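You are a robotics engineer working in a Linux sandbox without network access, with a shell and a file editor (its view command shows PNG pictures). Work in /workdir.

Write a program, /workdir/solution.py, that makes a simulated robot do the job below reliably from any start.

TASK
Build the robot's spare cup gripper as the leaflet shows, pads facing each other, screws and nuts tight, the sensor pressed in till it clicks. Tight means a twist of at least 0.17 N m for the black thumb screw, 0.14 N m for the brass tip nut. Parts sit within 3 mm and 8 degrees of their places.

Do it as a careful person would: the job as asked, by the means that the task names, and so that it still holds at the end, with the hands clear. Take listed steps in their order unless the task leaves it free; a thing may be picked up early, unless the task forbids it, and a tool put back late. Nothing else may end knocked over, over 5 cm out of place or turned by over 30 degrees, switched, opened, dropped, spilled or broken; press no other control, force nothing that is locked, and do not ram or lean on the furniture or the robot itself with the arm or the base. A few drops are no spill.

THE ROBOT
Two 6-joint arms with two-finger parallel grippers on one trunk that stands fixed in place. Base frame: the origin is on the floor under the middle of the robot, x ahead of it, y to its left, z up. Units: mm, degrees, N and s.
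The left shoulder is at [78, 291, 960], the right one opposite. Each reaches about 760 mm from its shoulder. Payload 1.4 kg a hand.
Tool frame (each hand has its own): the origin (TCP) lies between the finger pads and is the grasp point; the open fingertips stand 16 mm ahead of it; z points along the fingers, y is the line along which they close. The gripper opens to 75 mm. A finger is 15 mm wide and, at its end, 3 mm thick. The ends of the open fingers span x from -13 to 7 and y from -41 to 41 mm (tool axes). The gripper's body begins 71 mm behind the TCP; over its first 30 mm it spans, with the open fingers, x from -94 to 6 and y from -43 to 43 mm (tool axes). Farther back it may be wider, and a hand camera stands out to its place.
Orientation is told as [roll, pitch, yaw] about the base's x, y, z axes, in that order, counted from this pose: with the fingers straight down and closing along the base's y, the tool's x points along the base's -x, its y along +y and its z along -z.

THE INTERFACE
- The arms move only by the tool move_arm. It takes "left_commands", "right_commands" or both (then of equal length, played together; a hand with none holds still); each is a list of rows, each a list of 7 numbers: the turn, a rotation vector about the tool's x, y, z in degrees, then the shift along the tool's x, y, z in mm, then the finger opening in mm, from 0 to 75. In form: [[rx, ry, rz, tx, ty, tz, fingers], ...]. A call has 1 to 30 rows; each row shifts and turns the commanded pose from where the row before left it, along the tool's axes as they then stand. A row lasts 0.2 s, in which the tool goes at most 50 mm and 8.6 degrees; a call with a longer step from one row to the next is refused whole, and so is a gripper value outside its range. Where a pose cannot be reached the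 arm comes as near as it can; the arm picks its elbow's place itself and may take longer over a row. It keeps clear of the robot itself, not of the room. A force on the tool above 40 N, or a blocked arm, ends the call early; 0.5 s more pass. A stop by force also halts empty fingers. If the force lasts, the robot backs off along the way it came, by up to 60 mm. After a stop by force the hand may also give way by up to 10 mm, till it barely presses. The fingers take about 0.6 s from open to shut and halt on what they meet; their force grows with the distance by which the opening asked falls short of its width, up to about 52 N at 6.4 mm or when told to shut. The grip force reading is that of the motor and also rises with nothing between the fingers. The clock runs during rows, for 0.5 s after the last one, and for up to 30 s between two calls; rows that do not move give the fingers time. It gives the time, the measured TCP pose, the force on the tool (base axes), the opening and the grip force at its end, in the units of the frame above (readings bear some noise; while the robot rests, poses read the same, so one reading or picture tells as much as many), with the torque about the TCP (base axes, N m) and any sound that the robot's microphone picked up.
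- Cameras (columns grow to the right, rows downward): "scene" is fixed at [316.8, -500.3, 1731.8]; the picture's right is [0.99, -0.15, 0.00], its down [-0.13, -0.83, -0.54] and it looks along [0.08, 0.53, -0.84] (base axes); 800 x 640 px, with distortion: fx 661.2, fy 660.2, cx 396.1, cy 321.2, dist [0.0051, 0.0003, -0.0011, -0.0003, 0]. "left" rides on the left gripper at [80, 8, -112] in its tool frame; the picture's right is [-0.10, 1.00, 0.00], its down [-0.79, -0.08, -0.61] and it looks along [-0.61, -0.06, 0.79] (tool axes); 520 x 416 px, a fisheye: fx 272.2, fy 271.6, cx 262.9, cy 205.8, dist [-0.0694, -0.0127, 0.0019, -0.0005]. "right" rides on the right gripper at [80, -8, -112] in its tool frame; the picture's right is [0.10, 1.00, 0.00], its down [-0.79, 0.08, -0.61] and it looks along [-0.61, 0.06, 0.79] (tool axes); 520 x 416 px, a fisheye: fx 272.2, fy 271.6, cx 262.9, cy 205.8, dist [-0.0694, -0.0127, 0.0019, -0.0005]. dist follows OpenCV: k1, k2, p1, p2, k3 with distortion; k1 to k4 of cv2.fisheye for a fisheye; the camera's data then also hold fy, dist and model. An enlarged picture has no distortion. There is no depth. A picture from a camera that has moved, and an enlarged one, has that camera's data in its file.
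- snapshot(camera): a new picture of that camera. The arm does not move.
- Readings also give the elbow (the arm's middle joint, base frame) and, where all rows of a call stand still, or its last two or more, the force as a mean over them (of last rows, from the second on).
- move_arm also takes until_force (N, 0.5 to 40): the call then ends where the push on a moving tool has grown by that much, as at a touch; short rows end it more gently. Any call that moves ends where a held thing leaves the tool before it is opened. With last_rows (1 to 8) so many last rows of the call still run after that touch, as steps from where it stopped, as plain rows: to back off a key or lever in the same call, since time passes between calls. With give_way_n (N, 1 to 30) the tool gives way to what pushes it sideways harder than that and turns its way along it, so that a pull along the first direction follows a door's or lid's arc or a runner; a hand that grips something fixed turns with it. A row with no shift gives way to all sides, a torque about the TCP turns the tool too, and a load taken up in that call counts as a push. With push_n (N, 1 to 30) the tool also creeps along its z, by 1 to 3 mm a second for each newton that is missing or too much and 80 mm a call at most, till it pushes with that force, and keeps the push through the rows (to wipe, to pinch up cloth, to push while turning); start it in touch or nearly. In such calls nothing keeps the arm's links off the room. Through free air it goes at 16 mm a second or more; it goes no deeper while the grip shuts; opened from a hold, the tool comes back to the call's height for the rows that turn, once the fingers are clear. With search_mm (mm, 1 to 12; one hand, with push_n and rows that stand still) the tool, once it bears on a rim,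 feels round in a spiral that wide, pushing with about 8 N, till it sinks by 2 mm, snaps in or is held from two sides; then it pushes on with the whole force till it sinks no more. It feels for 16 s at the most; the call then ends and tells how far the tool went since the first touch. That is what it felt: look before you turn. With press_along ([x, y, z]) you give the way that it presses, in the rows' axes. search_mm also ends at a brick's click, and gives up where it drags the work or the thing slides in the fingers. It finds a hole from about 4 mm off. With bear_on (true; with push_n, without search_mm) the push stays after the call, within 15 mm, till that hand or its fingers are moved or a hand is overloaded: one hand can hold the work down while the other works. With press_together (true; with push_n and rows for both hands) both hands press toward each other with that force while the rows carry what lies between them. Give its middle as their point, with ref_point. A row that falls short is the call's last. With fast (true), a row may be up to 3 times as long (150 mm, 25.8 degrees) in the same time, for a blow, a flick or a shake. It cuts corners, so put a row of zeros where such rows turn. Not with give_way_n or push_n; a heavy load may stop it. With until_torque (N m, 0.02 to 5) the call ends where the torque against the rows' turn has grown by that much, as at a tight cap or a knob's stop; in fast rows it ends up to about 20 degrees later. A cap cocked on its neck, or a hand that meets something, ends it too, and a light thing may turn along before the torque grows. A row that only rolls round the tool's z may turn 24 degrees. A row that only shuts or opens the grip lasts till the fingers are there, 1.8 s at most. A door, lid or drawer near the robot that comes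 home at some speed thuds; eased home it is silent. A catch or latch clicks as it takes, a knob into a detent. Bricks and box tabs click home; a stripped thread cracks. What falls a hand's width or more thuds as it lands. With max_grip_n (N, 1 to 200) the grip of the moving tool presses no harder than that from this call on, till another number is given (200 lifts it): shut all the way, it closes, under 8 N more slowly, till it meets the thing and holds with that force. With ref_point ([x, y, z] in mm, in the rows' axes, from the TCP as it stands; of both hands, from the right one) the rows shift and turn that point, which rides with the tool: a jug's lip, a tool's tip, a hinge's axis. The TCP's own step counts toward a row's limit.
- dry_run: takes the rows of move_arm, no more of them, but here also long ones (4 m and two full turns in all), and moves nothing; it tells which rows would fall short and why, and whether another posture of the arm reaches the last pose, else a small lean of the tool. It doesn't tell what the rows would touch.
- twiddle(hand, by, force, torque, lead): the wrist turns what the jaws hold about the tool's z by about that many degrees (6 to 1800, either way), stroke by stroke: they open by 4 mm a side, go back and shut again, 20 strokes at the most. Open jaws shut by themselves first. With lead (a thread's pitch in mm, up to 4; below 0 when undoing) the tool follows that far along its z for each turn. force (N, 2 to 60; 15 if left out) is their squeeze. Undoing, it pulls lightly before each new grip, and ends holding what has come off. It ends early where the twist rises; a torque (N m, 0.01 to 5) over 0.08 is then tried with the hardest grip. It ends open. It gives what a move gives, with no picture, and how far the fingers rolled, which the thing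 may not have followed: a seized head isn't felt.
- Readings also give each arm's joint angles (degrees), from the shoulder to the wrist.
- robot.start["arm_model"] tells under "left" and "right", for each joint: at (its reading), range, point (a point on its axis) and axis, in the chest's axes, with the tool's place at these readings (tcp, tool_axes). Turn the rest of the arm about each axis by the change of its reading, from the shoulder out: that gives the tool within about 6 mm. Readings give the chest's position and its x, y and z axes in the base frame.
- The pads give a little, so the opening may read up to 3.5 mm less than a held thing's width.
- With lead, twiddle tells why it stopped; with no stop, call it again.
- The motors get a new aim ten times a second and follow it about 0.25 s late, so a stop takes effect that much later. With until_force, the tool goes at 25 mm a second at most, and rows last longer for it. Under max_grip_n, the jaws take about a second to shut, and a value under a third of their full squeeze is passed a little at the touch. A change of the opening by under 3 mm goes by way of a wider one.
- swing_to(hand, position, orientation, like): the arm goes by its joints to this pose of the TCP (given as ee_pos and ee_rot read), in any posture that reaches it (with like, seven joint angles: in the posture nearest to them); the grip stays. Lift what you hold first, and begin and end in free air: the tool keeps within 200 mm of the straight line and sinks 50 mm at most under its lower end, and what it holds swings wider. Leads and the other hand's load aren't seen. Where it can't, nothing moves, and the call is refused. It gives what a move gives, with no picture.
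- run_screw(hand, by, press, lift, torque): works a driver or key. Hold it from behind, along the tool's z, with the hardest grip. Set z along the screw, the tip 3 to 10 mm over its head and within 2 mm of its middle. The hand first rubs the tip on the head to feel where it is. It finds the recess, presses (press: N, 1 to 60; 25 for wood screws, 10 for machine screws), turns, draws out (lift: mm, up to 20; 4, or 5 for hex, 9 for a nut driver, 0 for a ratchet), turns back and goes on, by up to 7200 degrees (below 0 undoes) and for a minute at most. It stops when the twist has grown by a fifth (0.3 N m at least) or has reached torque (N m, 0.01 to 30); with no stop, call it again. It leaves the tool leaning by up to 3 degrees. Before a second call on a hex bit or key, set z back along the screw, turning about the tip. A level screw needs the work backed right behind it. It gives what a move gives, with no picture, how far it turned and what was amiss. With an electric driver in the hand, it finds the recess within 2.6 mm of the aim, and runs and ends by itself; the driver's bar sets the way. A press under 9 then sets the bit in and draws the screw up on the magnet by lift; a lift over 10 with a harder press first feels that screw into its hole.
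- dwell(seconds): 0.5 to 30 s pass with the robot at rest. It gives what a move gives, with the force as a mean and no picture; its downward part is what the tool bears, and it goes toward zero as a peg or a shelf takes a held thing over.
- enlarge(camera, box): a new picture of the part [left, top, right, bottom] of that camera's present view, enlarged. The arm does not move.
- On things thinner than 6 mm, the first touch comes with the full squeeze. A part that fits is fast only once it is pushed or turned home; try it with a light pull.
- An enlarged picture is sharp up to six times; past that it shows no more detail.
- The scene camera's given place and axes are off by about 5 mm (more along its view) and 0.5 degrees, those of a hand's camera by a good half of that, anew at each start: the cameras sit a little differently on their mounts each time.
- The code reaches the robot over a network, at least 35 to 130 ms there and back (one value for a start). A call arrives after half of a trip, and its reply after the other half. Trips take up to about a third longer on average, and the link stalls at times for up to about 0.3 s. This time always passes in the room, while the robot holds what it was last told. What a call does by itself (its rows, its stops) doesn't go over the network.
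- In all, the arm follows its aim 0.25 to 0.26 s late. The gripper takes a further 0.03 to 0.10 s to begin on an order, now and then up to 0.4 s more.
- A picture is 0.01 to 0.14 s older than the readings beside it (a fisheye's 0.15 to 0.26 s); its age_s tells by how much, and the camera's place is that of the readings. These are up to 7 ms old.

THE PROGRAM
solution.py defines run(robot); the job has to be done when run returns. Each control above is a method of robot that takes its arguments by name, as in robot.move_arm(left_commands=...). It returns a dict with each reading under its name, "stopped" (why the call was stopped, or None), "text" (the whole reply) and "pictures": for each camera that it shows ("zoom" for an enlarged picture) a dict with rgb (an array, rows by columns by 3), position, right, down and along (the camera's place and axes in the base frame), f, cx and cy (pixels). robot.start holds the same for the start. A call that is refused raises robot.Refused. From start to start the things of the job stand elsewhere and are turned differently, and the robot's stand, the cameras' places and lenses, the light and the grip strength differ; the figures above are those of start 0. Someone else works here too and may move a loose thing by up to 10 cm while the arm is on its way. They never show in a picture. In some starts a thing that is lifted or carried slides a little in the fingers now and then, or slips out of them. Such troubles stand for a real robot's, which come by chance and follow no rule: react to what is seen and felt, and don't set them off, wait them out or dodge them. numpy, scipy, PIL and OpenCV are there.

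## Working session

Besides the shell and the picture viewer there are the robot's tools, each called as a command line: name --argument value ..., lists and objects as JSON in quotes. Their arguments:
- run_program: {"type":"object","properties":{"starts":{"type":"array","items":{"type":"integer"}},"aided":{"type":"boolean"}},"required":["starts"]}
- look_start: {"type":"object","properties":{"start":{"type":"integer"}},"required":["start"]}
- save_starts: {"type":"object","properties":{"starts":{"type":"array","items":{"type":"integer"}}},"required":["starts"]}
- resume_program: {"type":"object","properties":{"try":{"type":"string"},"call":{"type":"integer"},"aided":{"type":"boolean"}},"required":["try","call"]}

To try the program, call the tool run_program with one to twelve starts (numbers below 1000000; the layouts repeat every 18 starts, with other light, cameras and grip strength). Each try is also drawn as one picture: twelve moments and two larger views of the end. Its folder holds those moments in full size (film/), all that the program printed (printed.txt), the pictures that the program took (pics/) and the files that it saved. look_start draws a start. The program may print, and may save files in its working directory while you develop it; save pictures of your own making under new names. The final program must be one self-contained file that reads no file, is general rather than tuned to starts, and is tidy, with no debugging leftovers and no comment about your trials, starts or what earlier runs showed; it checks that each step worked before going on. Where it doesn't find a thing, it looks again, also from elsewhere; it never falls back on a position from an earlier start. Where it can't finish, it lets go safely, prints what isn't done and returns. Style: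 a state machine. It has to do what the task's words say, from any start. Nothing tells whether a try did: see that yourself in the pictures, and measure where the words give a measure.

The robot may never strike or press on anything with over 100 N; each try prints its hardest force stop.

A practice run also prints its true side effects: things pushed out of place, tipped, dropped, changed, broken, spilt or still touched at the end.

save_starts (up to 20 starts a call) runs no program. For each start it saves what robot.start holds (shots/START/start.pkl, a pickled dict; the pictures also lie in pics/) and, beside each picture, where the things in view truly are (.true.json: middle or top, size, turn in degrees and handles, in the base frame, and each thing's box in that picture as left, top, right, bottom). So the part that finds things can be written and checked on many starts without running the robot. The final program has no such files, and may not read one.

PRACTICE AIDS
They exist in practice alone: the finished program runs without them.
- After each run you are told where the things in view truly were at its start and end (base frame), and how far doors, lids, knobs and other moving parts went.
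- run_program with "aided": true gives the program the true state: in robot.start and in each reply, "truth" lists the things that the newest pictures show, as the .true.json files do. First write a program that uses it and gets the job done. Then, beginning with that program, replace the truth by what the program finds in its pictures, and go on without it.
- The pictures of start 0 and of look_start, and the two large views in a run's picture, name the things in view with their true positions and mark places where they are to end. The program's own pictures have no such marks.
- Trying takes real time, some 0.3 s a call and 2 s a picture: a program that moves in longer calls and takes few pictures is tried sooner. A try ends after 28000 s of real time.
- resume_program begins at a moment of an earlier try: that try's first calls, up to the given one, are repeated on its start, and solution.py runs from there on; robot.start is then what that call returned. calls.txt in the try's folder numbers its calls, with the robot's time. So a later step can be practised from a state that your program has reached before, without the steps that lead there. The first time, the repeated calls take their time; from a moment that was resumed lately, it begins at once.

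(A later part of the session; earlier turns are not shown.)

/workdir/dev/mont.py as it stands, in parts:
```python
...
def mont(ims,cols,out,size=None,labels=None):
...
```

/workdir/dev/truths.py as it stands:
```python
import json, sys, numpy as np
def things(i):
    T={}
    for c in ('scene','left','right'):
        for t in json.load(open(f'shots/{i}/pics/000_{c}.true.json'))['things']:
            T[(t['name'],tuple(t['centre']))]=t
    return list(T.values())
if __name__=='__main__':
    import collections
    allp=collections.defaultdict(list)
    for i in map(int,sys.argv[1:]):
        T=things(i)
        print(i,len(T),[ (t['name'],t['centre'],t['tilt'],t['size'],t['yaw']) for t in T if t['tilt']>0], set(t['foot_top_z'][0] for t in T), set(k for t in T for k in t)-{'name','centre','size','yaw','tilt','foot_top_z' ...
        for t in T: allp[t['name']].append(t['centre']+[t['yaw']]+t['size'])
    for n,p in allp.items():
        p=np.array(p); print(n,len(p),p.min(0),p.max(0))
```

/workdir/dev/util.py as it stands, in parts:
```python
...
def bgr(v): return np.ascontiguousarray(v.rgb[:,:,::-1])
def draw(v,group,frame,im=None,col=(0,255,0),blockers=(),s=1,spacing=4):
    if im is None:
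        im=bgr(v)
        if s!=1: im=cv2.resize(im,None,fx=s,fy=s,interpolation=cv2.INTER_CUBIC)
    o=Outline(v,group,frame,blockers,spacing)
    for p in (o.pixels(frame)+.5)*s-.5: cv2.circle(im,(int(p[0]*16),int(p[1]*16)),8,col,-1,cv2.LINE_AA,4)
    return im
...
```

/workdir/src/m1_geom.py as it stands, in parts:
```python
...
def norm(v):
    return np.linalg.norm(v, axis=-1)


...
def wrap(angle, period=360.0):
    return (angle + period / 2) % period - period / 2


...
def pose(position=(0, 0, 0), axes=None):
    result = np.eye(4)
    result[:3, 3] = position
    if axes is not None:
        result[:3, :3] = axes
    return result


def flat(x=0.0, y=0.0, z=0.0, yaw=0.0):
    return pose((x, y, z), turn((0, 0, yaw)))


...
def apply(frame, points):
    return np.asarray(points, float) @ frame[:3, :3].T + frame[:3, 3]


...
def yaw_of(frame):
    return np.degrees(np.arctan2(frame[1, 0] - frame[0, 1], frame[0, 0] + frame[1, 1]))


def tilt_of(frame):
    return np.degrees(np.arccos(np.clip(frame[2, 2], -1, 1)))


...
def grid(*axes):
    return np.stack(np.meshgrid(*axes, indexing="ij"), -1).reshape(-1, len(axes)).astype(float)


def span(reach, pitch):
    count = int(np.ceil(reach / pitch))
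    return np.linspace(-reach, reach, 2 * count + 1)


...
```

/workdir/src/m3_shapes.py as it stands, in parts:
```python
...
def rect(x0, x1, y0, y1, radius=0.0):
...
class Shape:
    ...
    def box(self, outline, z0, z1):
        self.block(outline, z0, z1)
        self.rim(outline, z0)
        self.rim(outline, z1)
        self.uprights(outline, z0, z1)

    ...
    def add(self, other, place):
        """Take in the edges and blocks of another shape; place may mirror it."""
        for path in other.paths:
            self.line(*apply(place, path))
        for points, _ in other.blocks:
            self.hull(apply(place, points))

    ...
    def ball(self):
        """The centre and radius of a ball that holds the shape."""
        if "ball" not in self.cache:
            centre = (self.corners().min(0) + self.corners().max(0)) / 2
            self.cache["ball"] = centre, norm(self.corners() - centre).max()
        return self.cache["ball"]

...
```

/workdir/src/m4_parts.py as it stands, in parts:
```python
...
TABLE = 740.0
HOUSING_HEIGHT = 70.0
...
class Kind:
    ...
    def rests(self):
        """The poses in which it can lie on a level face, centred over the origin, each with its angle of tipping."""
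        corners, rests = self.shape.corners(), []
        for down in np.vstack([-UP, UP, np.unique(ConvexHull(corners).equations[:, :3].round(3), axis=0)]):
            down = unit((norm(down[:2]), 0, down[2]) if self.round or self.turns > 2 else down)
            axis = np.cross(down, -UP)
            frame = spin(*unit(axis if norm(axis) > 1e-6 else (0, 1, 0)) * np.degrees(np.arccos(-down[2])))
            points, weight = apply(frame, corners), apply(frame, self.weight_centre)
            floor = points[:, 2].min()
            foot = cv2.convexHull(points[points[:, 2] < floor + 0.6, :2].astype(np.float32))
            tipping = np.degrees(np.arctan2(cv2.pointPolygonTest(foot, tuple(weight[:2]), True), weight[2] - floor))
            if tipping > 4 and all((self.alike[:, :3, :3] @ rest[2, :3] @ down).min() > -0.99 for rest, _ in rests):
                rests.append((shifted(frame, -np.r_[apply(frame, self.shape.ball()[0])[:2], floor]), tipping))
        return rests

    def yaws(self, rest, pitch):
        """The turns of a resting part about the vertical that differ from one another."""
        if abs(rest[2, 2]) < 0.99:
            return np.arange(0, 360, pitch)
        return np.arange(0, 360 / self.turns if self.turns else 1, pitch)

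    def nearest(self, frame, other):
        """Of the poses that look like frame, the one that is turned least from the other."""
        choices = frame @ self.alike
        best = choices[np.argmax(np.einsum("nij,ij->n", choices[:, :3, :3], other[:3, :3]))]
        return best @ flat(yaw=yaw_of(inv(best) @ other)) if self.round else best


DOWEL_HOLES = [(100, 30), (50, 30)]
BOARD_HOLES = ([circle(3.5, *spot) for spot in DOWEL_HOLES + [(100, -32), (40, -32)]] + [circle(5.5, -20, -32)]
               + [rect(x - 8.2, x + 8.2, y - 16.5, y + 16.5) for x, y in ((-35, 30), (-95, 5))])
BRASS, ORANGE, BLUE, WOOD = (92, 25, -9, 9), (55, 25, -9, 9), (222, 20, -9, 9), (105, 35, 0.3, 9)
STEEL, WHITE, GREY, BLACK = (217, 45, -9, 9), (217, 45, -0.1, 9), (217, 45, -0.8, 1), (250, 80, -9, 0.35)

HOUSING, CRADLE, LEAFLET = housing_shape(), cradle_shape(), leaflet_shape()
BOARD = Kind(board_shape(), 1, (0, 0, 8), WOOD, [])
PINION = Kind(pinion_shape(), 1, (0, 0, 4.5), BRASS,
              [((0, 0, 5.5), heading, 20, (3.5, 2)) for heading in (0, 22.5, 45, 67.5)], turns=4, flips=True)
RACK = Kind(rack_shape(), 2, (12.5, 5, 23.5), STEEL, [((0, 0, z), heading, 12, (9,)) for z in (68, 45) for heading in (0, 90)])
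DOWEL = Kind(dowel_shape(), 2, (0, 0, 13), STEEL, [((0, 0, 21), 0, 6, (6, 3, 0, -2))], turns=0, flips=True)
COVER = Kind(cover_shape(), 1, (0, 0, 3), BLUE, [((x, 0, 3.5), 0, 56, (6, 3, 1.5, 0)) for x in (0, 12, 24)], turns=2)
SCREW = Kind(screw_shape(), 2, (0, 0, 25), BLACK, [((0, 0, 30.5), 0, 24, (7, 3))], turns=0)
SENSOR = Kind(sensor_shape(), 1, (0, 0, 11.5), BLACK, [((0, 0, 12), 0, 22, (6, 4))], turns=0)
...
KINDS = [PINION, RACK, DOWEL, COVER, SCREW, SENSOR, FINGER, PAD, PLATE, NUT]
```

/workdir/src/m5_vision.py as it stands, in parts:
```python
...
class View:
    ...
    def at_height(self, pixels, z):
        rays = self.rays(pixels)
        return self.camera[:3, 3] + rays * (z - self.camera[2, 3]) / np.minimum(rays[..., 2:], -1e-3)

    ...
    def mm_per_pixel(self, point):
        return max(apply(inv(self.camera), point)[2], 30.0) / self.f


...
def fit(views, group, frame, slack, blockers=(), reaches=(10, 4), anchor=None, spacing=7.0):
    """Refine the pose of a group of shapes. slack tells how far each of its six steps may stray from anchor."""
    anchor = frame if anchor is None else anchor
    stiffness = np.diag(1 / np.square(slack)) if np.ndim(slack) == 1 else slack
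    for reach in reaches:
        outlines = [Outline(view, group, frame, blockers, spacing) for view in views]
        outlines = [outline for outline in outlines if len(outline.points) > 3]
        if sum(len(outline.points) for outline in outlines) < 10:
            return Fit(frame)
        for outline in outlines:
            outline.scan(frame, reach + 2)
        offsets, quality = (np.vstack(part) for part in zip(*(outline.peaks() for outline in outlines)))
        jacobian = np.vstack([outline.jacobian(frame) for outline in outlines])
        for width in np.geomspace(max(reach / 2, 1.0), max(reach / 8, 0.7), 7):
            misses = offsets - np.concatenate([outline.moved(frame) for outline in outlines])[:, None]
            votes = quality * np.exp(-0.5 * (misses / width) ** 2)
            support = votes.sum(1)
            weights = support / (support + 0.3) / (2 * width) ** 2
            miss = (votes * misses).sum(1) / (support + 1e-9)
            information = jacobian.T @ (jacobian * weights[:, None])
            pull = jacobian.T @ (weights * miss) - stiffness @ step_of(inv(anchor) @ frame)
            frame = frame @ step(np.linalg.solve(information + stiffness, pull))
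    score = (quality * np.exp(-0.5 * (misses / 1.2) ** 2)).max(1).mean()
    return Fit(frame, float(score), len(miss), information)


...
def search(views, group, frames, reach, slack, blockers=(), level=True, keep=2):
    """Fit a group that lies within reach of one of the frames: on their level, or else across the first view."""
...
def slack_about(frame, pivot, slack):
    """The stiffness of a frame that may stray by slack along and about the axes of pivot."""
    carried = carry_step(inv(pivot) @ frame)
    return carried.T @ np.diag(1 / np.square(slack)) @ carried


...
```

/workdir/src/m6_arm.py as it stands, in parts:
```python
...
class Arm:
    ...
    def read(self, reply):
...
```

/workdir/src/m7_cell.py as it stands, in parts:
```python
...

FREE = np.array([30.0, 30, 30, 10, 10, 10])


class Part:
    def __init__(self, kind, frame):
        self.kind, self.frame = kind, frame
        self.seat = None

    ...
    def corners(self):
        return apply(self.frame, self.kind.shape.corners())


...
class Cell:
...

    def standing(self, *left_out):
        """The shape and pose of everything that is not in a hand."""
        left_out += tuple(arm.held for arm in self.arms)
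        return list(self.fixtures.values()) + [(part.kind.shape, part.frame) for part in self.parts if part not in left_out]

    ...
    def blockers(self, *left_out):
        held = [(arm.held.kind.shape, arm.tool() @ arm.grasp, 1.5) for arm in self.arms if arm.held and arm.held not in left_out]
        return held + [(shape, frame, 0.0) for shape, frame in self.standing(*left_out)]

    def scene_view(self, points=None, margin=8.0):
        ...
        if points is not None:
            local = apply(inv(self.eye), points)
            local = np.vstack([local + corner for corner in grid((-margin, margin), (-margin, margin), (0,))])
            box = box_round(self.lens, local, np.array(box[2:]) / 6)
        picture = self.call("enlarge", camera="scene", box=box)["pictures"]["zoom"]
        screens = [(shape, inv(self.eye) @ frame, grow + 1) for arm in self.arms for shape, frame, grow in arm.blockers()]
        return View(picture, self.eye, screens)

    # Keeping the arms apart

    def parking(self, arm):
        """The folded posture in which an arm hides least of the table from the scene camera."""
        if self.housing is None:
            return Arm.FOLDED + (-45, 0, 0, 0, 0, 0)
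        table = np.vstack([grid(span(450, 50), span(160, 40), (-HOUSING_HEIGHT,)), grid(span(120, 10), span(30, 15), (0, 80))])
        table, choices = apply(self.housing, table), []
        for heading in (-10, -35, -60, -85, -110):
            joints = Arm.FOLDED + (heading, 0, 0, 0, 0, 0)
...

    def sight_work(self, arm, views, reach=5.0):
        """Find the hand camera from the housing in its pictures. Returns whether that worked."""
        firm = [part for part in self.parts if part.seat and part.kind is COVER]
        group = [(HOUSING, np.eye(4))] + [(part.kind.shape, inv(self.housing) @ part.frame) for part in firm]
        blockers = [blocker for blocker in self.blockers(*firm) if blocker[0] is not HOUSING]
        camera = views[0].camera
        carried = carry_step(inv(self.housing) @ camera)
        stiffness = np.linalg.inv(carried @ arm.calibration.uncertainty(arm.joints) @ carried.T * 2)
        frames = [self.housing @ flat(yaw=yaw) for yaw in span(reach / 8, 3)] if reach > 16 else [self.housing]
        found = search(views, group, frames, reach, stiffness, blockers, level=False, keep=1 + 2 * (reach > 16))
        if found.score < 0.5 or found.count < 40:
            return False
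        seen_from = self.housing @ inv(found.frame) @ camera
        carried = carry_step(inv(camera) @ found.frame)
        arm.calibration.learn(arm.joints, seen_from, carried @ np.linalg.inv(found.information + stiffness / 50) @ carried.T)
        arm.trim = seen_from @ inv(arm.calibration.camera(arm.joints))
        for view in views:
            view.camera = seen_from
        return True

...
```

```bash
cd /workdir && python - <<'E'
s=open('src/m4_parts.py').read()
s=s.replace("floor + 0.6","floor + 0.9").replace("if tipping > 4 and all(","if not rests or tipping > 10 and all(")
open('src/m4_parts.py','w').write(s)
E
cat > src/m8_finder.py <<'E'
from m7_cell import *


# ----------------------------------------------------------------------------
# Finding loose things: patches of odd colour on the bench, matched first by silhouette, then by edges
# ----------------------------------------------------------------------------

def paint(mask, shape, pixels):
    """Fill in the silhouette of a shape, given the pixels of its corners."""
    pixels, first = np.clip(pixels * 8, -1e5, 1e5).round().astype(np.int32), 0
    for points, _ in shape.blocks:
        cv2.fillConvexPoly(mask, cv2.convexHull(pixels[first:first + len(points)]), 1, shift=3)
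        first += len(points)
    return mask


def widened(mask, reach):
    size = 2 * int(np.ceil(reach)) + 1
    return cv2.dilate(mask.astype(np.uint8), cv2.getStructuringElement(cv2.MORPH_ELLIPSE, (size, size))) > 0


class Scan:
    """Where a view shows something on the bench that no known thing accounts for."""

    def __init__(self, cell, view, spot):
        self.cell, self.view = cell, view
        self.scale = min(1.0, view.mm_per_pixel(spot) / 0.7)
        self.mm = view.mm_per_pixel(spot) / self.scale
        small = cv2.resize(view.tone, None, fx=self.scale, fy=self.scale, interpolation=cv2.INTER_AREA)
        red, green, blue = np.log(cv2.GaussianBlur(small, (0, 0), 0.6) + 4).transpose(2, 0, 1)
        colours = np.dstack([red - green, green - blue, green])
        self.size = green.shape
        ground = view.at_height(self.enlarged(np.indices(self.size)[::-1].transpose(1, 2, 0)), TABLE)
        ground = apply(inv(cell.housing), ground)[..., :2]
        self.open = ((ground > BENCH.min(0)) & (ground < BENCH.max(0))).all(-1)
        board = np.zeros(self.size, bool)
        for shape, frame, _ in cell.blockers() + [(s, view.camera @ place, g) for s, place, g in view.screens]:
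            if shape is BOARD.shape:
                board = self.silhouette(shape, frame)
            else:
                self.cover(shape, frame)
        bare = self.open & ~board
        colours -= np.median(colours[bare if bare.any() else ~bare], axis=0)
        wood = np.median(colours[board], axis=0)[:2] if board.any() else np.ones(2)
        woody = np.clip(colours[..., :2] @ wood / (wood @ wood), 0, 1.3) * widened(board, 5 / self.mm)
        self.odd = np.clip((norm(colours[..., :2] - woody[..., None] * wood) - 0.11) / 0.05, -1, 1)
        self.hue, self.tone = np.degrees(np.arctan2(colours[..., 1], colours[..., 0])), colours[..., 2]

    def enlarged(self, pixels):
        return (pixels + 0.5) / self.scale - 0.5

    def project(self, points):
        return (self.view.project(points) + 0.5) * self.scale - 0.5

    def silhouette(self, shape, frame):
        return paint(np.zeros(self.size, np.uint8), shape, self.project(apply(frame, shape.corners()))) > 0

    def cover(self, shape, frame):
        self.open &= ~widened(self.silhouette(shape, frame), (4 if shape.ball()[1] > 100 else 2) / self.mm)

    def patches(self):
        """Masks of the unexplained patches, the largest first."""
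        odd = cv2.morphologyEx((self.open & (self.odd > 0.5)).astype(np.uint8), cv2.MORPH_OPEN, np.ones((2, 2)))
        count, labels = cv2.connectedComponents(widened(odd, 2 / self.mm).astype(np.uint8))
        areas = np.bincount(labels[odd > 0], minlength=count) * self.mm ** 2
        return [(labels == k) & (odd > 0) for k in np.argsort(-areas) if areas[k] > 45]

    def extent(self, patch):
        """Points round whatever makes a patch."""
        pixels = self.enlarged(cv2.convexHull(cv2.findNonZero(patch.astype(np.uint8))).reshape(-1, 2))
        return self.view.at_height(pixels, TABLE + 10)

    def evidence(self, kind):
        hue, stray, darkest, lightest = kind.colour
        likely = (np.abs(wrap(self.hue - hue)) < stray) & (self.tone > darkest) & (self.tone < lightest)
        mirrors = 0.4 if kind.colour is STEEL else 1.0
        return (np.where(self.odd > 0, self.odd * likely, self.odd * mirrors) * self.open).astype(np.float32)

    def guesses(self, kind, patch):
        """The poses of a kind whose silhouettes match a patch best, each with the area that it accounts for."""
        evidence = self.evidence(kind)
        rows, columns = np.nonzero(patch & (evidence > 0))
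        centre, radius = kind.shape.ball()
        if len(rows) < 0.2 * patch.sum() or len(rows) * self.mm ** 2 < 0.05 * radius ** 2:
            return []
        middle = np.array([columns.mean(), rows.mean()]).round().astype(int)
        half = int(1.25 * radius / self.mm)
        reach = int(min(0.7 * radius / self.mm + 0.2 * max(np.ptp(rows), np.ptp(columns)), 70 / self.mm))
        window = cv2.warpAffine(evidence, np.c_[np.eye(2), half + reach - middle], (2 * (half + reach) + 1,) * 2)
        guesses = []
        for rest, _ in kind.rests:
            height = apply(rest, centre)[2]
            for yaw in kind.yaws(rest, min(15.0, 360 / round(radius * 0.2) / 4)):
                frame = flat(*self.footing(middle, height, kind), yaw) @ rest
                pixels = self.project(apply(frame, kind.shape.corners())) - middle + half
                template = paint(np.zeros((2 * half + 1,) * 2, np.float32), kind.shape, pixels)
                _, match, _, shift = cv2.minMaxLoc(cv2.matchTemplate(window, template, cv2.TM_CCORR))
                if match > 0.25 * template.sum():
                    guesses.append((match, kind, flat(*self.footing(middle + shift - reach, height, kind), yaw) @ rest))
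        return sorted(guesses, key=lambda guess: -guess[0])

    def footing(self, pixel, height, kind):
        """Where a thing stands whose middle shows at this pixel, so high over its foot."""
        for level in self.cell.levels(kind):
            x, y, _ = self.view.at_height(self.enlarged(pixel), level + height)
            if self.cell.level_at((x, y), kind) >= level:
                return x, y, level

    def identify(self, patch, kinds):
        """The part that makes a patch, or None."""
        guesses = [self.guesses(kind, patch) for kind in kinds]
        most = max((group[0][0] for group in guesses if group), default=0)
        best, merit = None, 0.0
        for group in guesses:
            tried = []
            for match, kind, frame in group:
                if len(tried) >= 10 or match < max(0.8 * group[0][0], 0.5 * most):
                    break
                if all(gap(kind.nearest(frame, other), other)[1] > 20 for other in tried):
                    tried.append(frame)
                    found = self.cell.fit_resting(kind, frame, [self.view], 3.0)
                    worth = (found.score - 0.33) * np.sqrt(found.count) * match
                    if found.score > 0.45 and worth > merit:
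                        best, merit = Part(kind, found.frame, found.score), worth
        if best:
            self.cover(best.kind.shape, best.frame)
        return best
E
python - <<'E'
s=open('/workdir/src/m7_cell.py').read()
s=s.replace('''FREE = np.array([30.0, 30, 30, 10, 10, 10])
''','''FREE = np.array([30.0, 30, 30, 10, 10, 10])
BENCH = rect(-570, 560, -300, 190)
''')
s=s.replace('''    def __init__(self, kind, frame):
        self.kind, self.frame = kind, frame
''','''    def __init__(self, kind, frame, score):
        self.kind, self.frame, self.score = kind, frame, score
''')
s=s.replace('''    # Keeping the arms apart
''','''    def supports(self, kind):
        """What a thing of this kind may stand on above the table: the height of its top, its frame and its half sizes."""
        sizes = {"board": (16, (125, 60))} if kind is not COVER else {"board": (16, (125, 60)), "cradle": (0, (40, 30))}
        return [(self.fixtures[name][1][2, 3] + top, self.fixtures[name][1], half)
                for name, (top, half) in sizes.items() if name in self.fixtures]

    def floor(self, kind):
        return TABLE + (12 if kind is COVER and "cradle" not in self.fixtures else 0)

    def levels(self, kind):
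        return [level for level, _, _ in self.supports(kind)] + [self.floor(kind)]

    def level_at(self, spot, kind):
        return max([self.floor(kind)] + [level for level, frame, half in self.supports(kind)
                                         if (np.abs(apply(inv(frame), (*spot[:2], 0))[:2]) < half).all()])

    def fit_resting(self, kind, frame, views, reach, *left_out):
        """Refine the pose of a part that rests on something level."""
        centre = apply(frame, kind.shape.ball()[0])
        pixels = reach / views[0].mm_per_pixel(centre)
        slack = slack_about(frame, pose(centre), (5, 5, 0.5, 0.4, 0.4, 10))
        return fit(views, [(kind.shape, np.eye(4))], frame, slack, self.blockers(*left_out), (max(pixels, 5), max(pixels / 4, 3)))

    # Keeping the arms apart
''')
s=s.replace('''    def sight_work(self''','''    def find_leaflet(self):
        view, group = self.scene_view(), [(LEAFLET, np.eye(4))]
        frames = [self.housing @ flat(x, y, -HOUSING_HEIGHT, yaw) for x, y, yaw in grid(span(240, 80), (-200, -280), span(24, 3))]
        found = search([view], group, frames, 45, (30, 30, 3, 0.5, 0.5, 4), self.blockers(), keep=3)
        if found.score > 0.5:
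            self.fixtures["leaflet"] = LEAFLET, found.frame
        return found.score > 0.5

    def sight_work(self''')
open('/workdir/src/m7_cell.py','w').write(s)
E
cat >> src/m8_finder.py <<'E'


def survey(cell, look, area, kinds):
    """Look at an area, then closely at each odd patch in it, and add what is recognised to the cell."""
    wide = Scan(cell, look(area), area.mean(0))
    for patch in wide.patches():
        if (patch & wide.open).sum() * wide.mm ** 2 < 45 or not any(wide.suggests(kind, patch) for kind in kinds):
            continue
        extent = wide.extent(patch)
        close = Scan(cell, look(extent, 35), extent.mean(0))
        for part in close.parts(kinds, extent):
            wide.cover(part.kind.shape, part.frame)
E
python - <<'E'
s=open('/workdir/src/m8_finder.py').read()
s=s.replace('''        evidence = self.evidence(kind)
        rows, columns = np.nonzero(patch & (evidence > 0))
        centre, radius = kind.shape.ball()
        if len(rows) < 0.2 * patch.sum() or len(rows) * self.mm ** 2 < 0.05 * radius ** 2:
            return []
''','''        evidence = self.evidence(kind)
        rows, columns = np.nonzero(patch & (evidence > 0))
        centre, radius = kind.shape.ball()
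''')
s=s.replace('''    def guesses(self, kind, patch):''','''    def suggests(self, kind, patch):
        """Whether enough of a patch has the colour of a kind."""
        area = (self.evidence(kind)[patch] > 0).sum()
        return area > 0.2 * patch.sum() and area * self.mm ** 2 > 0.05 * kind.shape.ball()[1] ** 2

    def guesses(self, kind, patch):''')
s=s.replace("for kind in kinds]\n        most","for kind in kinds if self.suggests(kind, patch)]\n        most")
s=s.replace('''        if best:
            self.cover(best.kind.shape, best.frame)
        return best
''','''        return best

    def parts(self, kinds, extent):
        """Add to the cell the parts that show within these points, and return them."""
        wanted = np.zeros(self.size, np.uint8)
        cv2.fillConvexPoly(wanted, cv2.convexHull(self.project(extent).round().astype(np.int32)), 1)
        found = []
        while patches := [patch for patch in self.patches() if wanted[patch].mean() > 0.3]:
            part = self.identify(patches[0], kinds)
            if part:
                found.append(part)
                self.cell.add(part)
                self.cover(part.kind.shape, part.frame)
            if not part or self.open[patches[0]].mean() > 0.9:
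                self.open &= ~patches[0]
        return found
''')
open('/workdir/src/m8_finder.py','w').write(s)
s=open('/workdir/src/m7_cell.py').read()
s=s.replace('''    def standing(self''','''    def add(self, part):
        if part.kind is BOARD:
            self.fixtures["board"] = BOARD.shape, part.frame
            self.parts += [Part(DOWEL, part.frame @ flat(x, y, 6), 0.0) for x, y in DOWEL_HOLES]
            return
        if part.kind is COVER:
            self.fixtures.setdefault("cradle", (CRADLE, part.frame))
        self.parts.append(part)

    def standing(self''')
open('/workdir/src/m7_cell.py','w').write(s)
E
cat > dev/emu.py <<'E'
"""Offline stand-in for the scene camera, from mosaics."""
from util import *
import m7_cell
class Emu:
    class Refused(Exception): pass
    def __init__(s,run):
        s.d=d=pickle.load(open(f'/workdir/runs/{run}/data.pkl','rb')); s.start=dict(d['start']); s.start.update(d['last']); s.n=0; s.log=[]
    def enlarge(s,camera,box):
        P=[v['pic'] for v in s.d['views']]; w=P[0]; H,W=w['rgb'].shape[:2]
        k=min(W/(box[2]-box[0]),H/(box[3]-box[1])); c=np.array([box[0]+box[2],box[1]+box[3]])/2
        f=w['f']*k; cx,cy=(np.array([w['cx'],w['cy']])-c)*k+[W/2,H/2]
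        out=np.zeros((H,W,3),np.uint8)
        for p in (P if k>1.05 else P[:1]):
            r=f/p['f']; im=p['rgb'] if r>0.7 else cv2.GaussianBlur(p['rgb'],(0,0),0.4/r)
            A=np.array([[r,0,cx-.5-(p['cx']-.5)*r],[0,r,cy-.5-(p['cy']-.5)*r]])
            if A[0,2]>W or A[1,2]>H or A[0,2]+W*r<0 or A[1,2]+H*r<0: continue
            cv2.warpAffine(im,A,(W,H),out,cv2.INTER_LINEAR,cv2.BORDER_TRANSPARENT)
        s.n+=1; s.log.append(out)
        return dict(text='',stopped=None,pictures=dict(zoom=dict(rgb=out,f=f,cx=cx,cy=cy)))
E
cat > dev/t_find.py <<'E'
from emu import *
from m8_finder import *
from truths import things
ims=[];labs=[]
for st in map(int,sys.argv[1:]):
    R=Emu('011_start%d'%st); cell=Cell(R); t=time.time()
    cell.housing=R.d['housing']; cell.eye=R.d['eye']; cell.fixtures['housing']=HOUSING,cell.housing
    ok=cell.find_leaflet()
    area=lambda x0,x1: apply(cell.housing,grid((x0,x1),(-220,190),(-70,-20)))
    survey(cell,cell.scene_view,area(-560,560),[BOARD,COVER])
    for x in (-380,0,380): survey(cell,cell.scene_view,area(x-200,x+200),KINDS)
    print(st,'leaf',ok,'board','board' in cell.fixtures,'pics',R.n,'%.1fs'%(time.time()-t))
    T=things(st%18); left=list(cell.parts); out=[]
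    for th in T:
        c=np.array(th['centre']); p=min(left,key=lambda p:norm(p.centre()-c)) if left else None
        nm=th['name'].split()[-1]
        if p is None or norm(p.centre()-c)>22: out.append('MISS '+nm); continue
        left.remove(p); k=p.kind
        dy=0 if k.round else wrap(yaw_of(p.frame)+180-th['yaw'],360/k.turns)
        if k.name.split()[-1]!=nm or abs(tilt_of(p.frame)-th['tilt'])>10 or (abs(dy)>6 and th['tilt']<5): out.append('BAD %s as %s tilt %d dy %d %.2f'%(nm,k.name,tilt_of(p.frame),dy,p.score))
        elif 0<p.score<0.65: out.append('low %s %.2f'%(nm,p.score))
    print('   ',out,'extra',[(p.kind.name,int(tilt_of(p.frame)),round(p.score,2)) for p in left])
    v=cell.scene_view(area(-520,480)); v.screens=(); im=bgr(v)
    for s,f in cell.standing():
        if s.paths: draw(v,[(s,np.eye(4))],f,im,spacing=3)
    ims.append(im); labs.append(st)
    pickle.dump(dict(fixtures={k:f for k,(s,f) in cell.fixtures.items()},parts=[(p.kind.name,p.frame) for p in cell.parts]),open('dev/found_%d.pkl'%st,'wb'))
mont(ims,min(len(ims),2),'view/m.png',None,labs)
E
OMP_NUM_THREADS=1 python dev/t_find.py 92 93 94 96 & OMP_NUM_THREADS=1 python dev/t_find.py 99 104 105 107; wait
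```

```text
92 leaf True board True pics 41 33.1s
    ['BAD pinion as pinion tilt 0 dy 22 0.58', 'BAD cover as cover tilt 179 dy -24 0.69', 'low rack 0.59', 'low rack 0.54', 'low screw 0.61', 'low nut 0.45', 'low screw 0.52'] extra [('tip nut', 0, 0.57), ('dowel', 90, 0.52)]
93 leaf True board True pics 33 33.0s
    ['MISS rack', 'MISS rack', 'BAD plate as dowel tilt 89 dy 0 0.54', 'low screw 0.60', 'low nut 0.59', 'low screw 0.61'] extra [('tip nut', 0, 0.55)]
94 leaf True board True pics 39 29.5s
    ['BAD pinion as pinion tilt 0 dy -21 0.56', 'MISS rack', 'low rack 0.63', 'low screw 0.64', 'low nut 0.53', 'MISS screw'] extra [('tip nut', 0, 0.45)]
96 leaf True board True pics 33 25.1s
    ['BAD pinion as pinion tilt 0 dy -21 0.52', 'low rack 0.59', 'low rack 0.63', 'low screw 0.58', 'MISS nut', 'low screw 0.59'] extra [('tip nut', 0, 0.51)]
99 leaf True board True pics 40 37.5s
    ['MISS rack', 'low rack 0.57', 'MISS sensor', 'low screw 0.47', 'MISS nut', 'low screw 0.57'] extra [('tip nut', 0, 0.5)]
104 leaf True board True pics 40 40.2s
    ['low pinion 0.61', 'BAD cover as cover tilt 179 dy 89 0.54', 'low rack 0.56', 'low rack 0.60', 'low screw 0.51', 'low nut 0.48', 'low screw 0.55'] extra []
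105 leaf True board True pics 37 27.5s
    ['low rack 0.54', 'low sensor 0.64', 'low nut 0.50', 'low screw 0.64'] extra [('tip nut', 0, 0.51)]
107 leaf True board True pics 31 25.6s
    ['low rack 0.63', 'low rack 0.62', 'MISS sensor', 'low screw 0.55', 'MISS nut', 'low screw 0.63'] extra []
```

```bash
cd /workdir && cat > dev/t_id.py <<'E'
"""close look at the true parts in emulated pictures: raw | odd | overlay"""
from emu import *
from m8_finder import *
from truths import things
ims=[];labs=[]
for a in sys.argv[1:]:
    st,nm,*ix=a.split(':'); st=int(st)
    R=Emu('011_start%d'%st); cell=Cell(R)
    cell.housing=R.d['housing']; cell.eye=R.d['eye']; cell.fixtures['housing']=HOUSING,cell.housing
    F=pickle.load(open('dev/found_%d.pkl'%st,'rb'))['fixtures']; cell.fixtures['board']=BOARD.shape,F['board']; cell.fixtures['leaflet']=LEAFLET,F['leaflet']
    th=[t for t in things(st%18) if t['name'].endswith(nm)][int(ix[0]) if ix else 0]
    c=np.array(th['centre']); r=max(th['size'])/2; ext=c+grid((-r,r),(-r,r),(0,))
    sc=Scan(cell,cell.scene_view(ext,35),c); raw=bgr(sc.view); odd=cv2.resize(np.dstack([(sc.odd*100+120).astype(np.uint8)]*2+[((sc.odd*100+120)*sc.open).astype(np.uint8)]),(800,640),interpolation=cv2.INTER_NEAREST)
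    P=sc.parts(KINDS,ext); im=raw.copy()
    for p in P: draw(sc.view,[(p.kind.shape,np.eye(4))],p.frame,im)
    u,v=sc.view.project(c).astype(int); h=int((r*1.3+12)/sc.view.mm_per_pixel(c)); cr=lambda i:i[max(v-h,0):v+h,max(u-h,0):u+h]
    ims+=[cr(raw),cr(odd),cr(im)]; labs+=[a,'',' '.join('%s %.2f'%(p.kind.name,p.score) for p in P)]
mont(ims,6,'view/m.png',300,labs)
E
OMP_NUM_THREADS=1 python dev/t_id.py 93:rack:0 93:rack:1 94:rack:1 99:rack:0 99:sensor 99:nut 107:sensor 107:nut 92:pinion 104:screw
```

```text
(no output)
```

View /workdir/view/m.png

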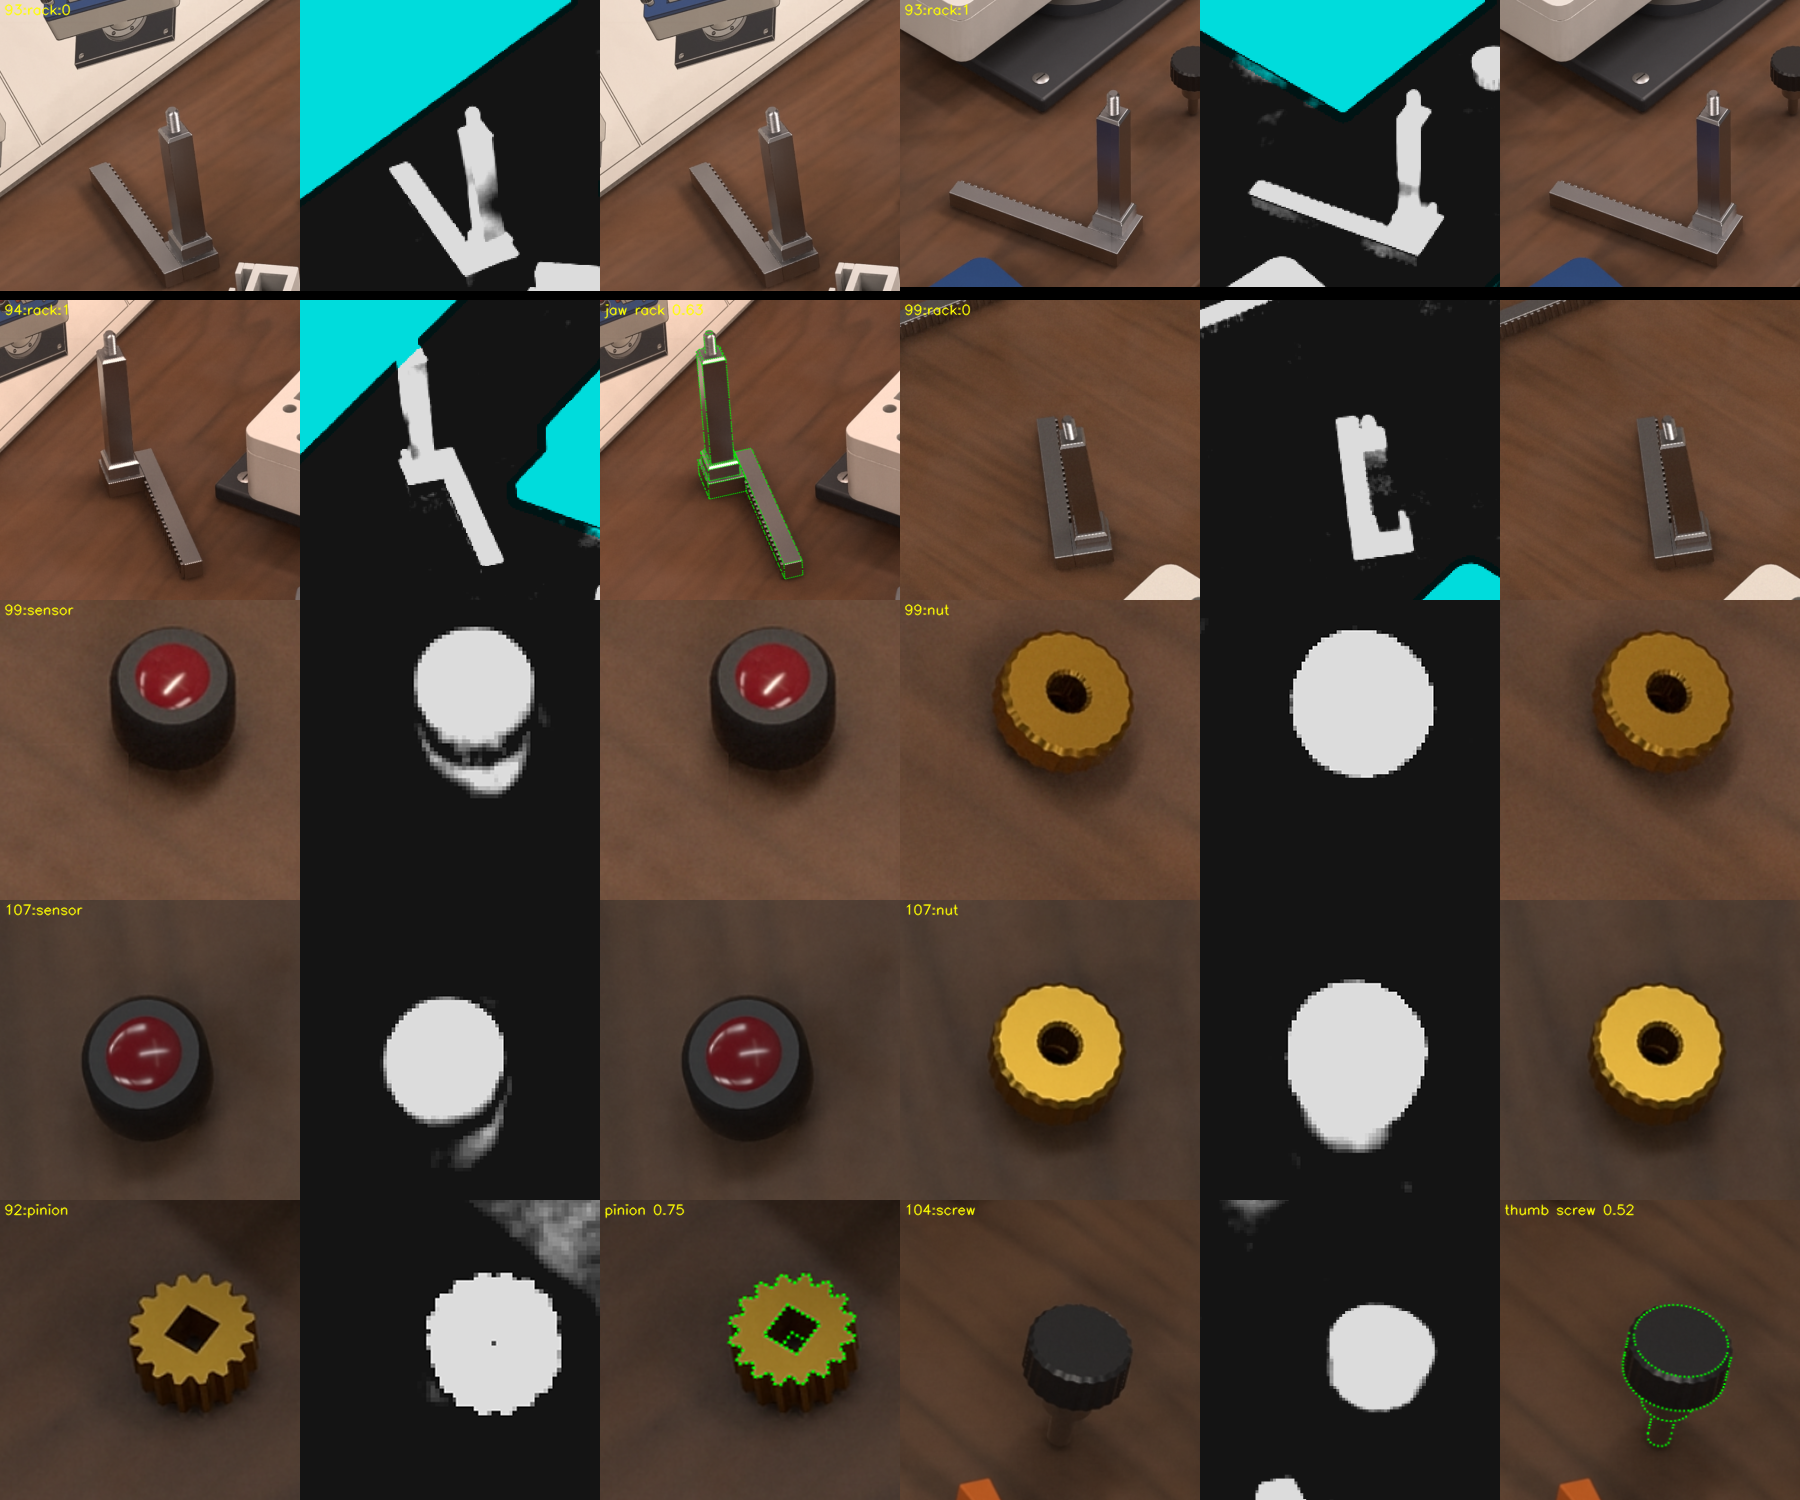

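```bash
cd /workdir && python - <<'E'
s=open('src/m8_finder.py').read()
s=s.replace('''        mirrors = 0.4 if kind.colour is STEEL else 1.0
        return (np.where(self.odd > 0, self.odd * likely, self.odd * mirrors) * self.open).astype(np.float32)
''','''        dark = np.clip(-self.tone / 0.4 - 0.7, 0, 1.5 if kind.colour is BLACK else 1)
        plain = self.odd * (1 - dark) * (0.4 if kind.colour is STEEL else 1)
        return (np.where(self.odd > 0, self.odd * likely, plain) * self.open).astype(np.float32)
''')
s=s.replace("[1] > 20 for other in tried","[1] > 10 for other in tried")
s=s.replace("self.cell.fit_resting(kind, frame, [self.view], 3.0)","self.cell.fit_resting(kind, frame, [self.view], 5.0)")
s=s.replace("(found.score - 0.33)","(found.score - 0.3)").replace("found.score > 0.45 and","found.score > 0.42 and")
s=s.replace("                    if found.score > 0.42 and","                    if DEBUG: print(kind.name,round(match),round(tilt_of(frame)),round(yaw_of(frame)),round(yaw_of(found.frame)),round(found.score,2),found.count,round(worth))\n                    if found.score > 0.42 and")
s=s.replace("def paint(","DEBUG=0\ndef paint(")
open('src/m8_finder.py','w').write(s)
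s=open('src/m7_cell.py').read()
s=s.replace('''        pixels = reach / views[0].mm_per_pixel(centre)
''','')
s=s.replace("return fit(views, [(kind.shape, np.eye(4))], frame, slack, self.blockers(*left_out), (max(pixels, 5), max(pixels / 4, 3)))","return search(views, [(kind.shape, np.eye(4))], [frame], reach, slack, self.blockers(*left_out), keep=1)")
open('src/m7_cell.py','w').write(s)
s=open('src/m4_parts.py').read()
s=s.replace("(250, 80, -9, 0.35)","(265, 95, -9, 0.35)")
open('src/m4_parts.py','w').write(s)
s=open('src/m5_vision.py').read()
s=s.replace("    score = (quality * np.exp(-0.5 * (misses / 1.2) ** 2)).max(1).mean()","    leeway = max(1.2, 0.35 / views[0].mm_per_pixel(frame[:3, 3]))\n    score = (quality * np.exp(-0.5 * (misses / leeway) ** 2)).max(1).mean()")
open('src/m5_vision.py','w').write(s)
E
sed -i 's/^ims=\[\];labs=\[\]/ims=[];labs=[]; import m8_finder; m8_finder.DEBUG=int(os.environ.get("D",0))/' dev/t_id.py; D=1 OMP_NUM_THREADS=1 python dev/t_id.py 93:rack:1 99:rack:0 99:sensor 99:nut
```

```text
jaw rack 2923 0 -35 -32 0.64 552 23101
jaw rack 2696 94 145 144 0.22 499 -4924
jaw rack 2588 0 -21 -20 0.17 560 -7998
jaw rack 2383 94 159 160 0.15 497 -8074
jaw rack 2124 0 48 48 0.55 390 10365
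jaw rack 2008 94 -132 -132 0.3 305 167
jaw rack 1796 0 -125 -127 0.2 332 -3389
jaw rack 1763 0 -138 -137 0.17 324 -4086
jaw rack 1747 0 -111 -113 0.19 308 -3443
finger 1220 90 51 50 0.47 163 2633
finger 1218 90 51 50 0.37 220 1235
finger 1149 0 -129 -130 0.36 213 1021
finger 1148 180 0 115 0.44 161 2063
finger 1144 90 -129 -130 0.43 182 2069
finger 1142 90 -129 -130 0.4 207 1673
finger 1062 0 51 50 0.38 181 1174
thumb screw 617 0 0 1 0.42 97 756
thumb screw 601 180 0 -142 0.33 111 207
thumb screw 548 70 -135 -137 0.34 106 244
thumb screw 543 70 -150 -149 0.34 106 221
thumb screw 521 70 -120 -122 0.31 108 28
thumb screw 518 70 -165 -165 0.24 109 -321
sensor 683 180 0 129 0.54 83 1501
sensor 680 38 -135 -135 0.38 102 570
sensor 680 0 0 1 0.86 107 3924
sensor 665 90 45 43 0.32 90 96
sensor 663 90 -150 -143 0.41 106 775
sensor 661 90 30 36 0.35 90 310
sensor 659 90 -135 -141 0.42 105 802
sensor 658 90 60 58 0.25 92 -344
sensor 657 90 -120 -123 0.23 102 -443
sensor 656 38 90 91 0.27 104 -196
pinion 620 0 30 32 0.18 86 -702
pinion 618 0 75 76 0.18 85 -702
pinion 614 0 15 16 0.19 85 -639
pinion 607 0 60 58 0.18 86 -653
pinion 603 0 0 2 0.17 86 -752
pinion 602 0 45 43 0.22 85 -472
pinion 532 90 0 1 0.17 47 -477
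pinion 530 90 165 166 0.13 64 -702
pinion 528 90 15 14 0.22 45 -301
pinion 522 90 150 150 0.22 61 -330
tip nut 899 58 -165 -165 0.32 100 187
tip nut 897 58 -150 -161 0.33 103 251
tip nut 896 58 180 -178 0.33 100 245
tip nut 894 58 150 157 0.32 104 158
tip nut 892 58 165 165 0.29 104 -94
tip nut 889 0 0 -5 0.53 94 1965
tip nut 888 58 -135 -141 0.25 104 -414
tip nut 888 180 0 8 0.29 111 -126
tip nut 885 58 135 136 0.28 106 -169
tip nut 879 58 -120 -116 0.26 105 -330
```

```bash
cd /workdir && python - <<'E'
s=open('src/m8_finder.py').read()
i=s.index("        guesses = []\n        for rest, _ in kind.rests:"); j=s.index("    def footing")
s=s[:i]+'''        for rest, _ in kind.rests:
            height, matches = apply(rest, centre)[2], []
            footing = self.footing(middle, height, kind)
            for yaw in kind.yaws(rest, 15 / max(1, radius // 28, kind.turns // 2)):
                pixels = self.project(apply(flat(*footing, yaw) @ rest, kind.shape.corners())) - middle + half
                template = paint(np.zeros((2 * half + 1,) * 2, np.float32), kind.shape, pixels)
                _, match, _, shift = cv2.minMaxLoc(cv2.matchTemplate(window, template, cv2.TM_CCORR))
                if match > 0.2 * template.sum():
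                    matches.append((match, yaw, middle + shift - reach))
            matches.sort(key=lambda entry: -entry[0])
            if matches:
                yield matches[0][0], kind, [flat(*self.footing(pixel, height, kind), yaw) @ rest
                                            for match, yaw, pixel in matches[:12] if match > 0.85 * matches[0][0]]

'''+s[j:]
s=s.replace("The poses of a kind whose silhouettes match a patch best, each with the area that it accounts for.","For each way that a kind can lie: how much of a patch it accounts for, and its likeliest poses.")
i=s.index("        guesses = [self.guesses"); j=s.index("    def parts")
s=s[:i]+'''        guesses = [guess for kind in kinds if self.suggests(kind, patch) for guess in self.guesses(kind, patch)]
        best, merit = None, 0.0
        for match, kind, frames in guesses:
            if all(match > (0.85 if other is kind else 0.55) * rival for rival, other, _ in guesses):
                found = self.cell.fit_resting(kind, frames, self.view, 5.0)
                worth = (found.score - 0.3) * np.sqrt(found.count) * match
                if DEBUG: print(kind.name,round(match),round(tilt_of(found.frame)),round(yaw_of(found.frame)),round(found.score,2),found.count,round(worth))
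                if found.score > 0.42 and worth > merit:
                    best, merit = Part(kind, found.frame, found.score), worth
        return best

'''+s[j:]
open('src/m8_finder.py','w').write(s)
s=open('src/m7_cell.py').read()
i=s.index("    def fit_resting"); j=s.index("    # Keeping the arms apart")
s=s[:i]+'''    def fit_resting(self, kind, frames, view, reach, *left_out):
        """Fit a part that rests on something level, near one of these poses."""
        slack = slack_about(frames[0], pose(apply(frames[0], kind.shape.ball()[0])), (5, 5, 0.5, 0.4, 0.4, 10))
        return search([view], [(kind.shape, np.eye(4))], frames, reach, slack, self.blockers(*left_out), keep=min(len(frames), 3))

'''+s[j:]
open('src/m7_cell.py','w').write(s)
E
OMP_NUM_THREADS=1 python dev/t_find.py 92 93 94 96 & OMP_NUM_THREADS=1 python -m cProfile -o /tmp/prof dev/t_find.py 99 104 105 107; wait; python -c "
import pstats; pstats.Stats('/tmp/prof').sort_stats('cumtime').print_stats(32)" | grep -E "m[0-9]_|emu|built" | cut -c1-120
```

```text
92 leaf True board True pics 41 31.8s
    ['low rack 0.60', 'low screw 0.60', 'low nut 0.45', 'low screw 0.55'] extra [('tip nut', 0, 0.59), ('dowel', 89, 0.55)]
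93 leaf True board True pics 31 28.6s
    ['low rack 0.54', 'BAD plate as dowel tilt 89 dy 0 0.56', 'low screw 0.63', 'low nut 0.59', 'low screw 0.61'] extra [('tip nut', 0, 0.56), ('jaw rack', 0, 0.78)]
94 leaf True board True pics 35 27.2s
    ['low rack 0.62', 'low rack 0.63', 'low nut 0.53'] extra [('tip nut', 0, 0.46)]
96 leaf True board True pics 33 26.4s
    ['low rack 0.60', 'low rack 0.56', 'low screw 0.58', 'MISS nut', 'low screw 0.60'] extra [('tip nut', 0, 0.52)]
99 leaf True board True pics 38 36.6s
    ['low rack 0.55', 'low rack 0.57', 'low screw 0.49', 'low nut 0.52', 'low screw 0.58'] extra [('tip nut', 0, 0.53), ('jaw rack', 100, 0.44), ('dowel', 89, 0.75), ('dowel', 89, 0.43)]
104 leaf True board True pics 38 41.5s
    ['low pinion 0.62', 'low rack 0.57', 'low rack 0.59', 'low screw 0.54', 'low nut 0.52', 'low screw 0.58'] extra [('tip nut', 0, 0.54)]
105 leaf True board True pics 37 32.1s
    ['low rack 0.57', 'low screw 0.65', 'low nut 0.50'] extra [('tip nut', 0, 0.5)]
107 leaf True board True pics 30 27.1s
    ['low rack 0.64', 'low rack 0.63', 'low screw 0.57', 'low nut 0.51'] extra [('tip nut', 0, 0.5)]
    389/1    0.003    0.000  138.430  138.430 {built-in method builtins.exec}
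       16    0.038    0.002  135.049    8.441 /workdir/src/m8_finder.py:145(survey)
      123    0.037    0.000  123.337    1.003 /workdir/src/m8_finder.py:129(parts)
      127    0.013    0.000  123.119    0.969 /workdir/src/m8_finder.py:116(identify)
     1329    0.898    0.001  100.534    0.076 /workdir/src/m8_finder.py:86(guesses)
      379    0.141    0.000   23.099    0.061 /workdir/src/m5_vision.py:184(search)
      375    0.009    0.000   20.993    0.056 /workdir/src/m7_cell.py:106(fit_resting)
      946    0.731    0.001   12.143    0.013 /workdir/src/m5_vision.py:116(fit)
     3451    1.223    0.000   10.445    0.003 /workdir/src/m5_vision.py:143(sweep)
     6371    0.177    0.000    9.116    0.001 /workdir/src/m5_vision.py:54(__init__)
     1766    2.352    0.001    5.595    0.003 /workdir/src/m8_finder.py:74(evidence)
     1340    0.140    0.000    5.209    0.004 /workdir/src/m8_finder.py:81(suggests)
     6371    0.582    0.000    5.058    0.001 /workdir/src/m5_vision.py:35(shows)
   119773    1.055    0.000    4.179    0.000 /workdir/src/m3_shapes.py:183(hidden)
      147    0.010    0.000    4.169    0.028 /workdir/src/m7_cell.py:80(scene_view)
      139    1.081    0.008    4.152    0.030 /workdir/src/m8_finder.py:26(__init__)
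     8921    0.008    0.000    3.648    0.000 {built-in method builtins.any}
      505    0.002    0.000    3.636    0.007 /workdir/src/m8_finder.py:149(<genexpr>)
     6371    0.493    0.000    3.422    0.001 /workdir/src/m3_shapes.py:134(edge_points)
    97231    0.814    0.000    3.184    0.000 /workdir/src/m5_vision.py:20(project)
     1806    3.063    0.002    3.063    0.002 /workdir/src/m1_geom.py:27(wrap)
      147    0.003    0.000    2.999    0.020 /workdir/src/m7_cell.py:43(call)
      147    0.022    0.000    2.995    0.020 /workdir/dev/emu.py:8(enlarge)
   165216    0.193    0.000    2.963    0.000 /workdir/src/m1_geom.py:55(inv)
     3451    1.394    0.000    2.924    0.001 /workdir/src/m5_vision.py:163(edge_maps)
        4    0.005    0.001    2.260    0.565 /workdir/src/m7_cell.py:174(find_leaflet)
    37522    0.402    0.000    2.039    0.000 /workdir/src/m8_finder.py:9(paint)
```

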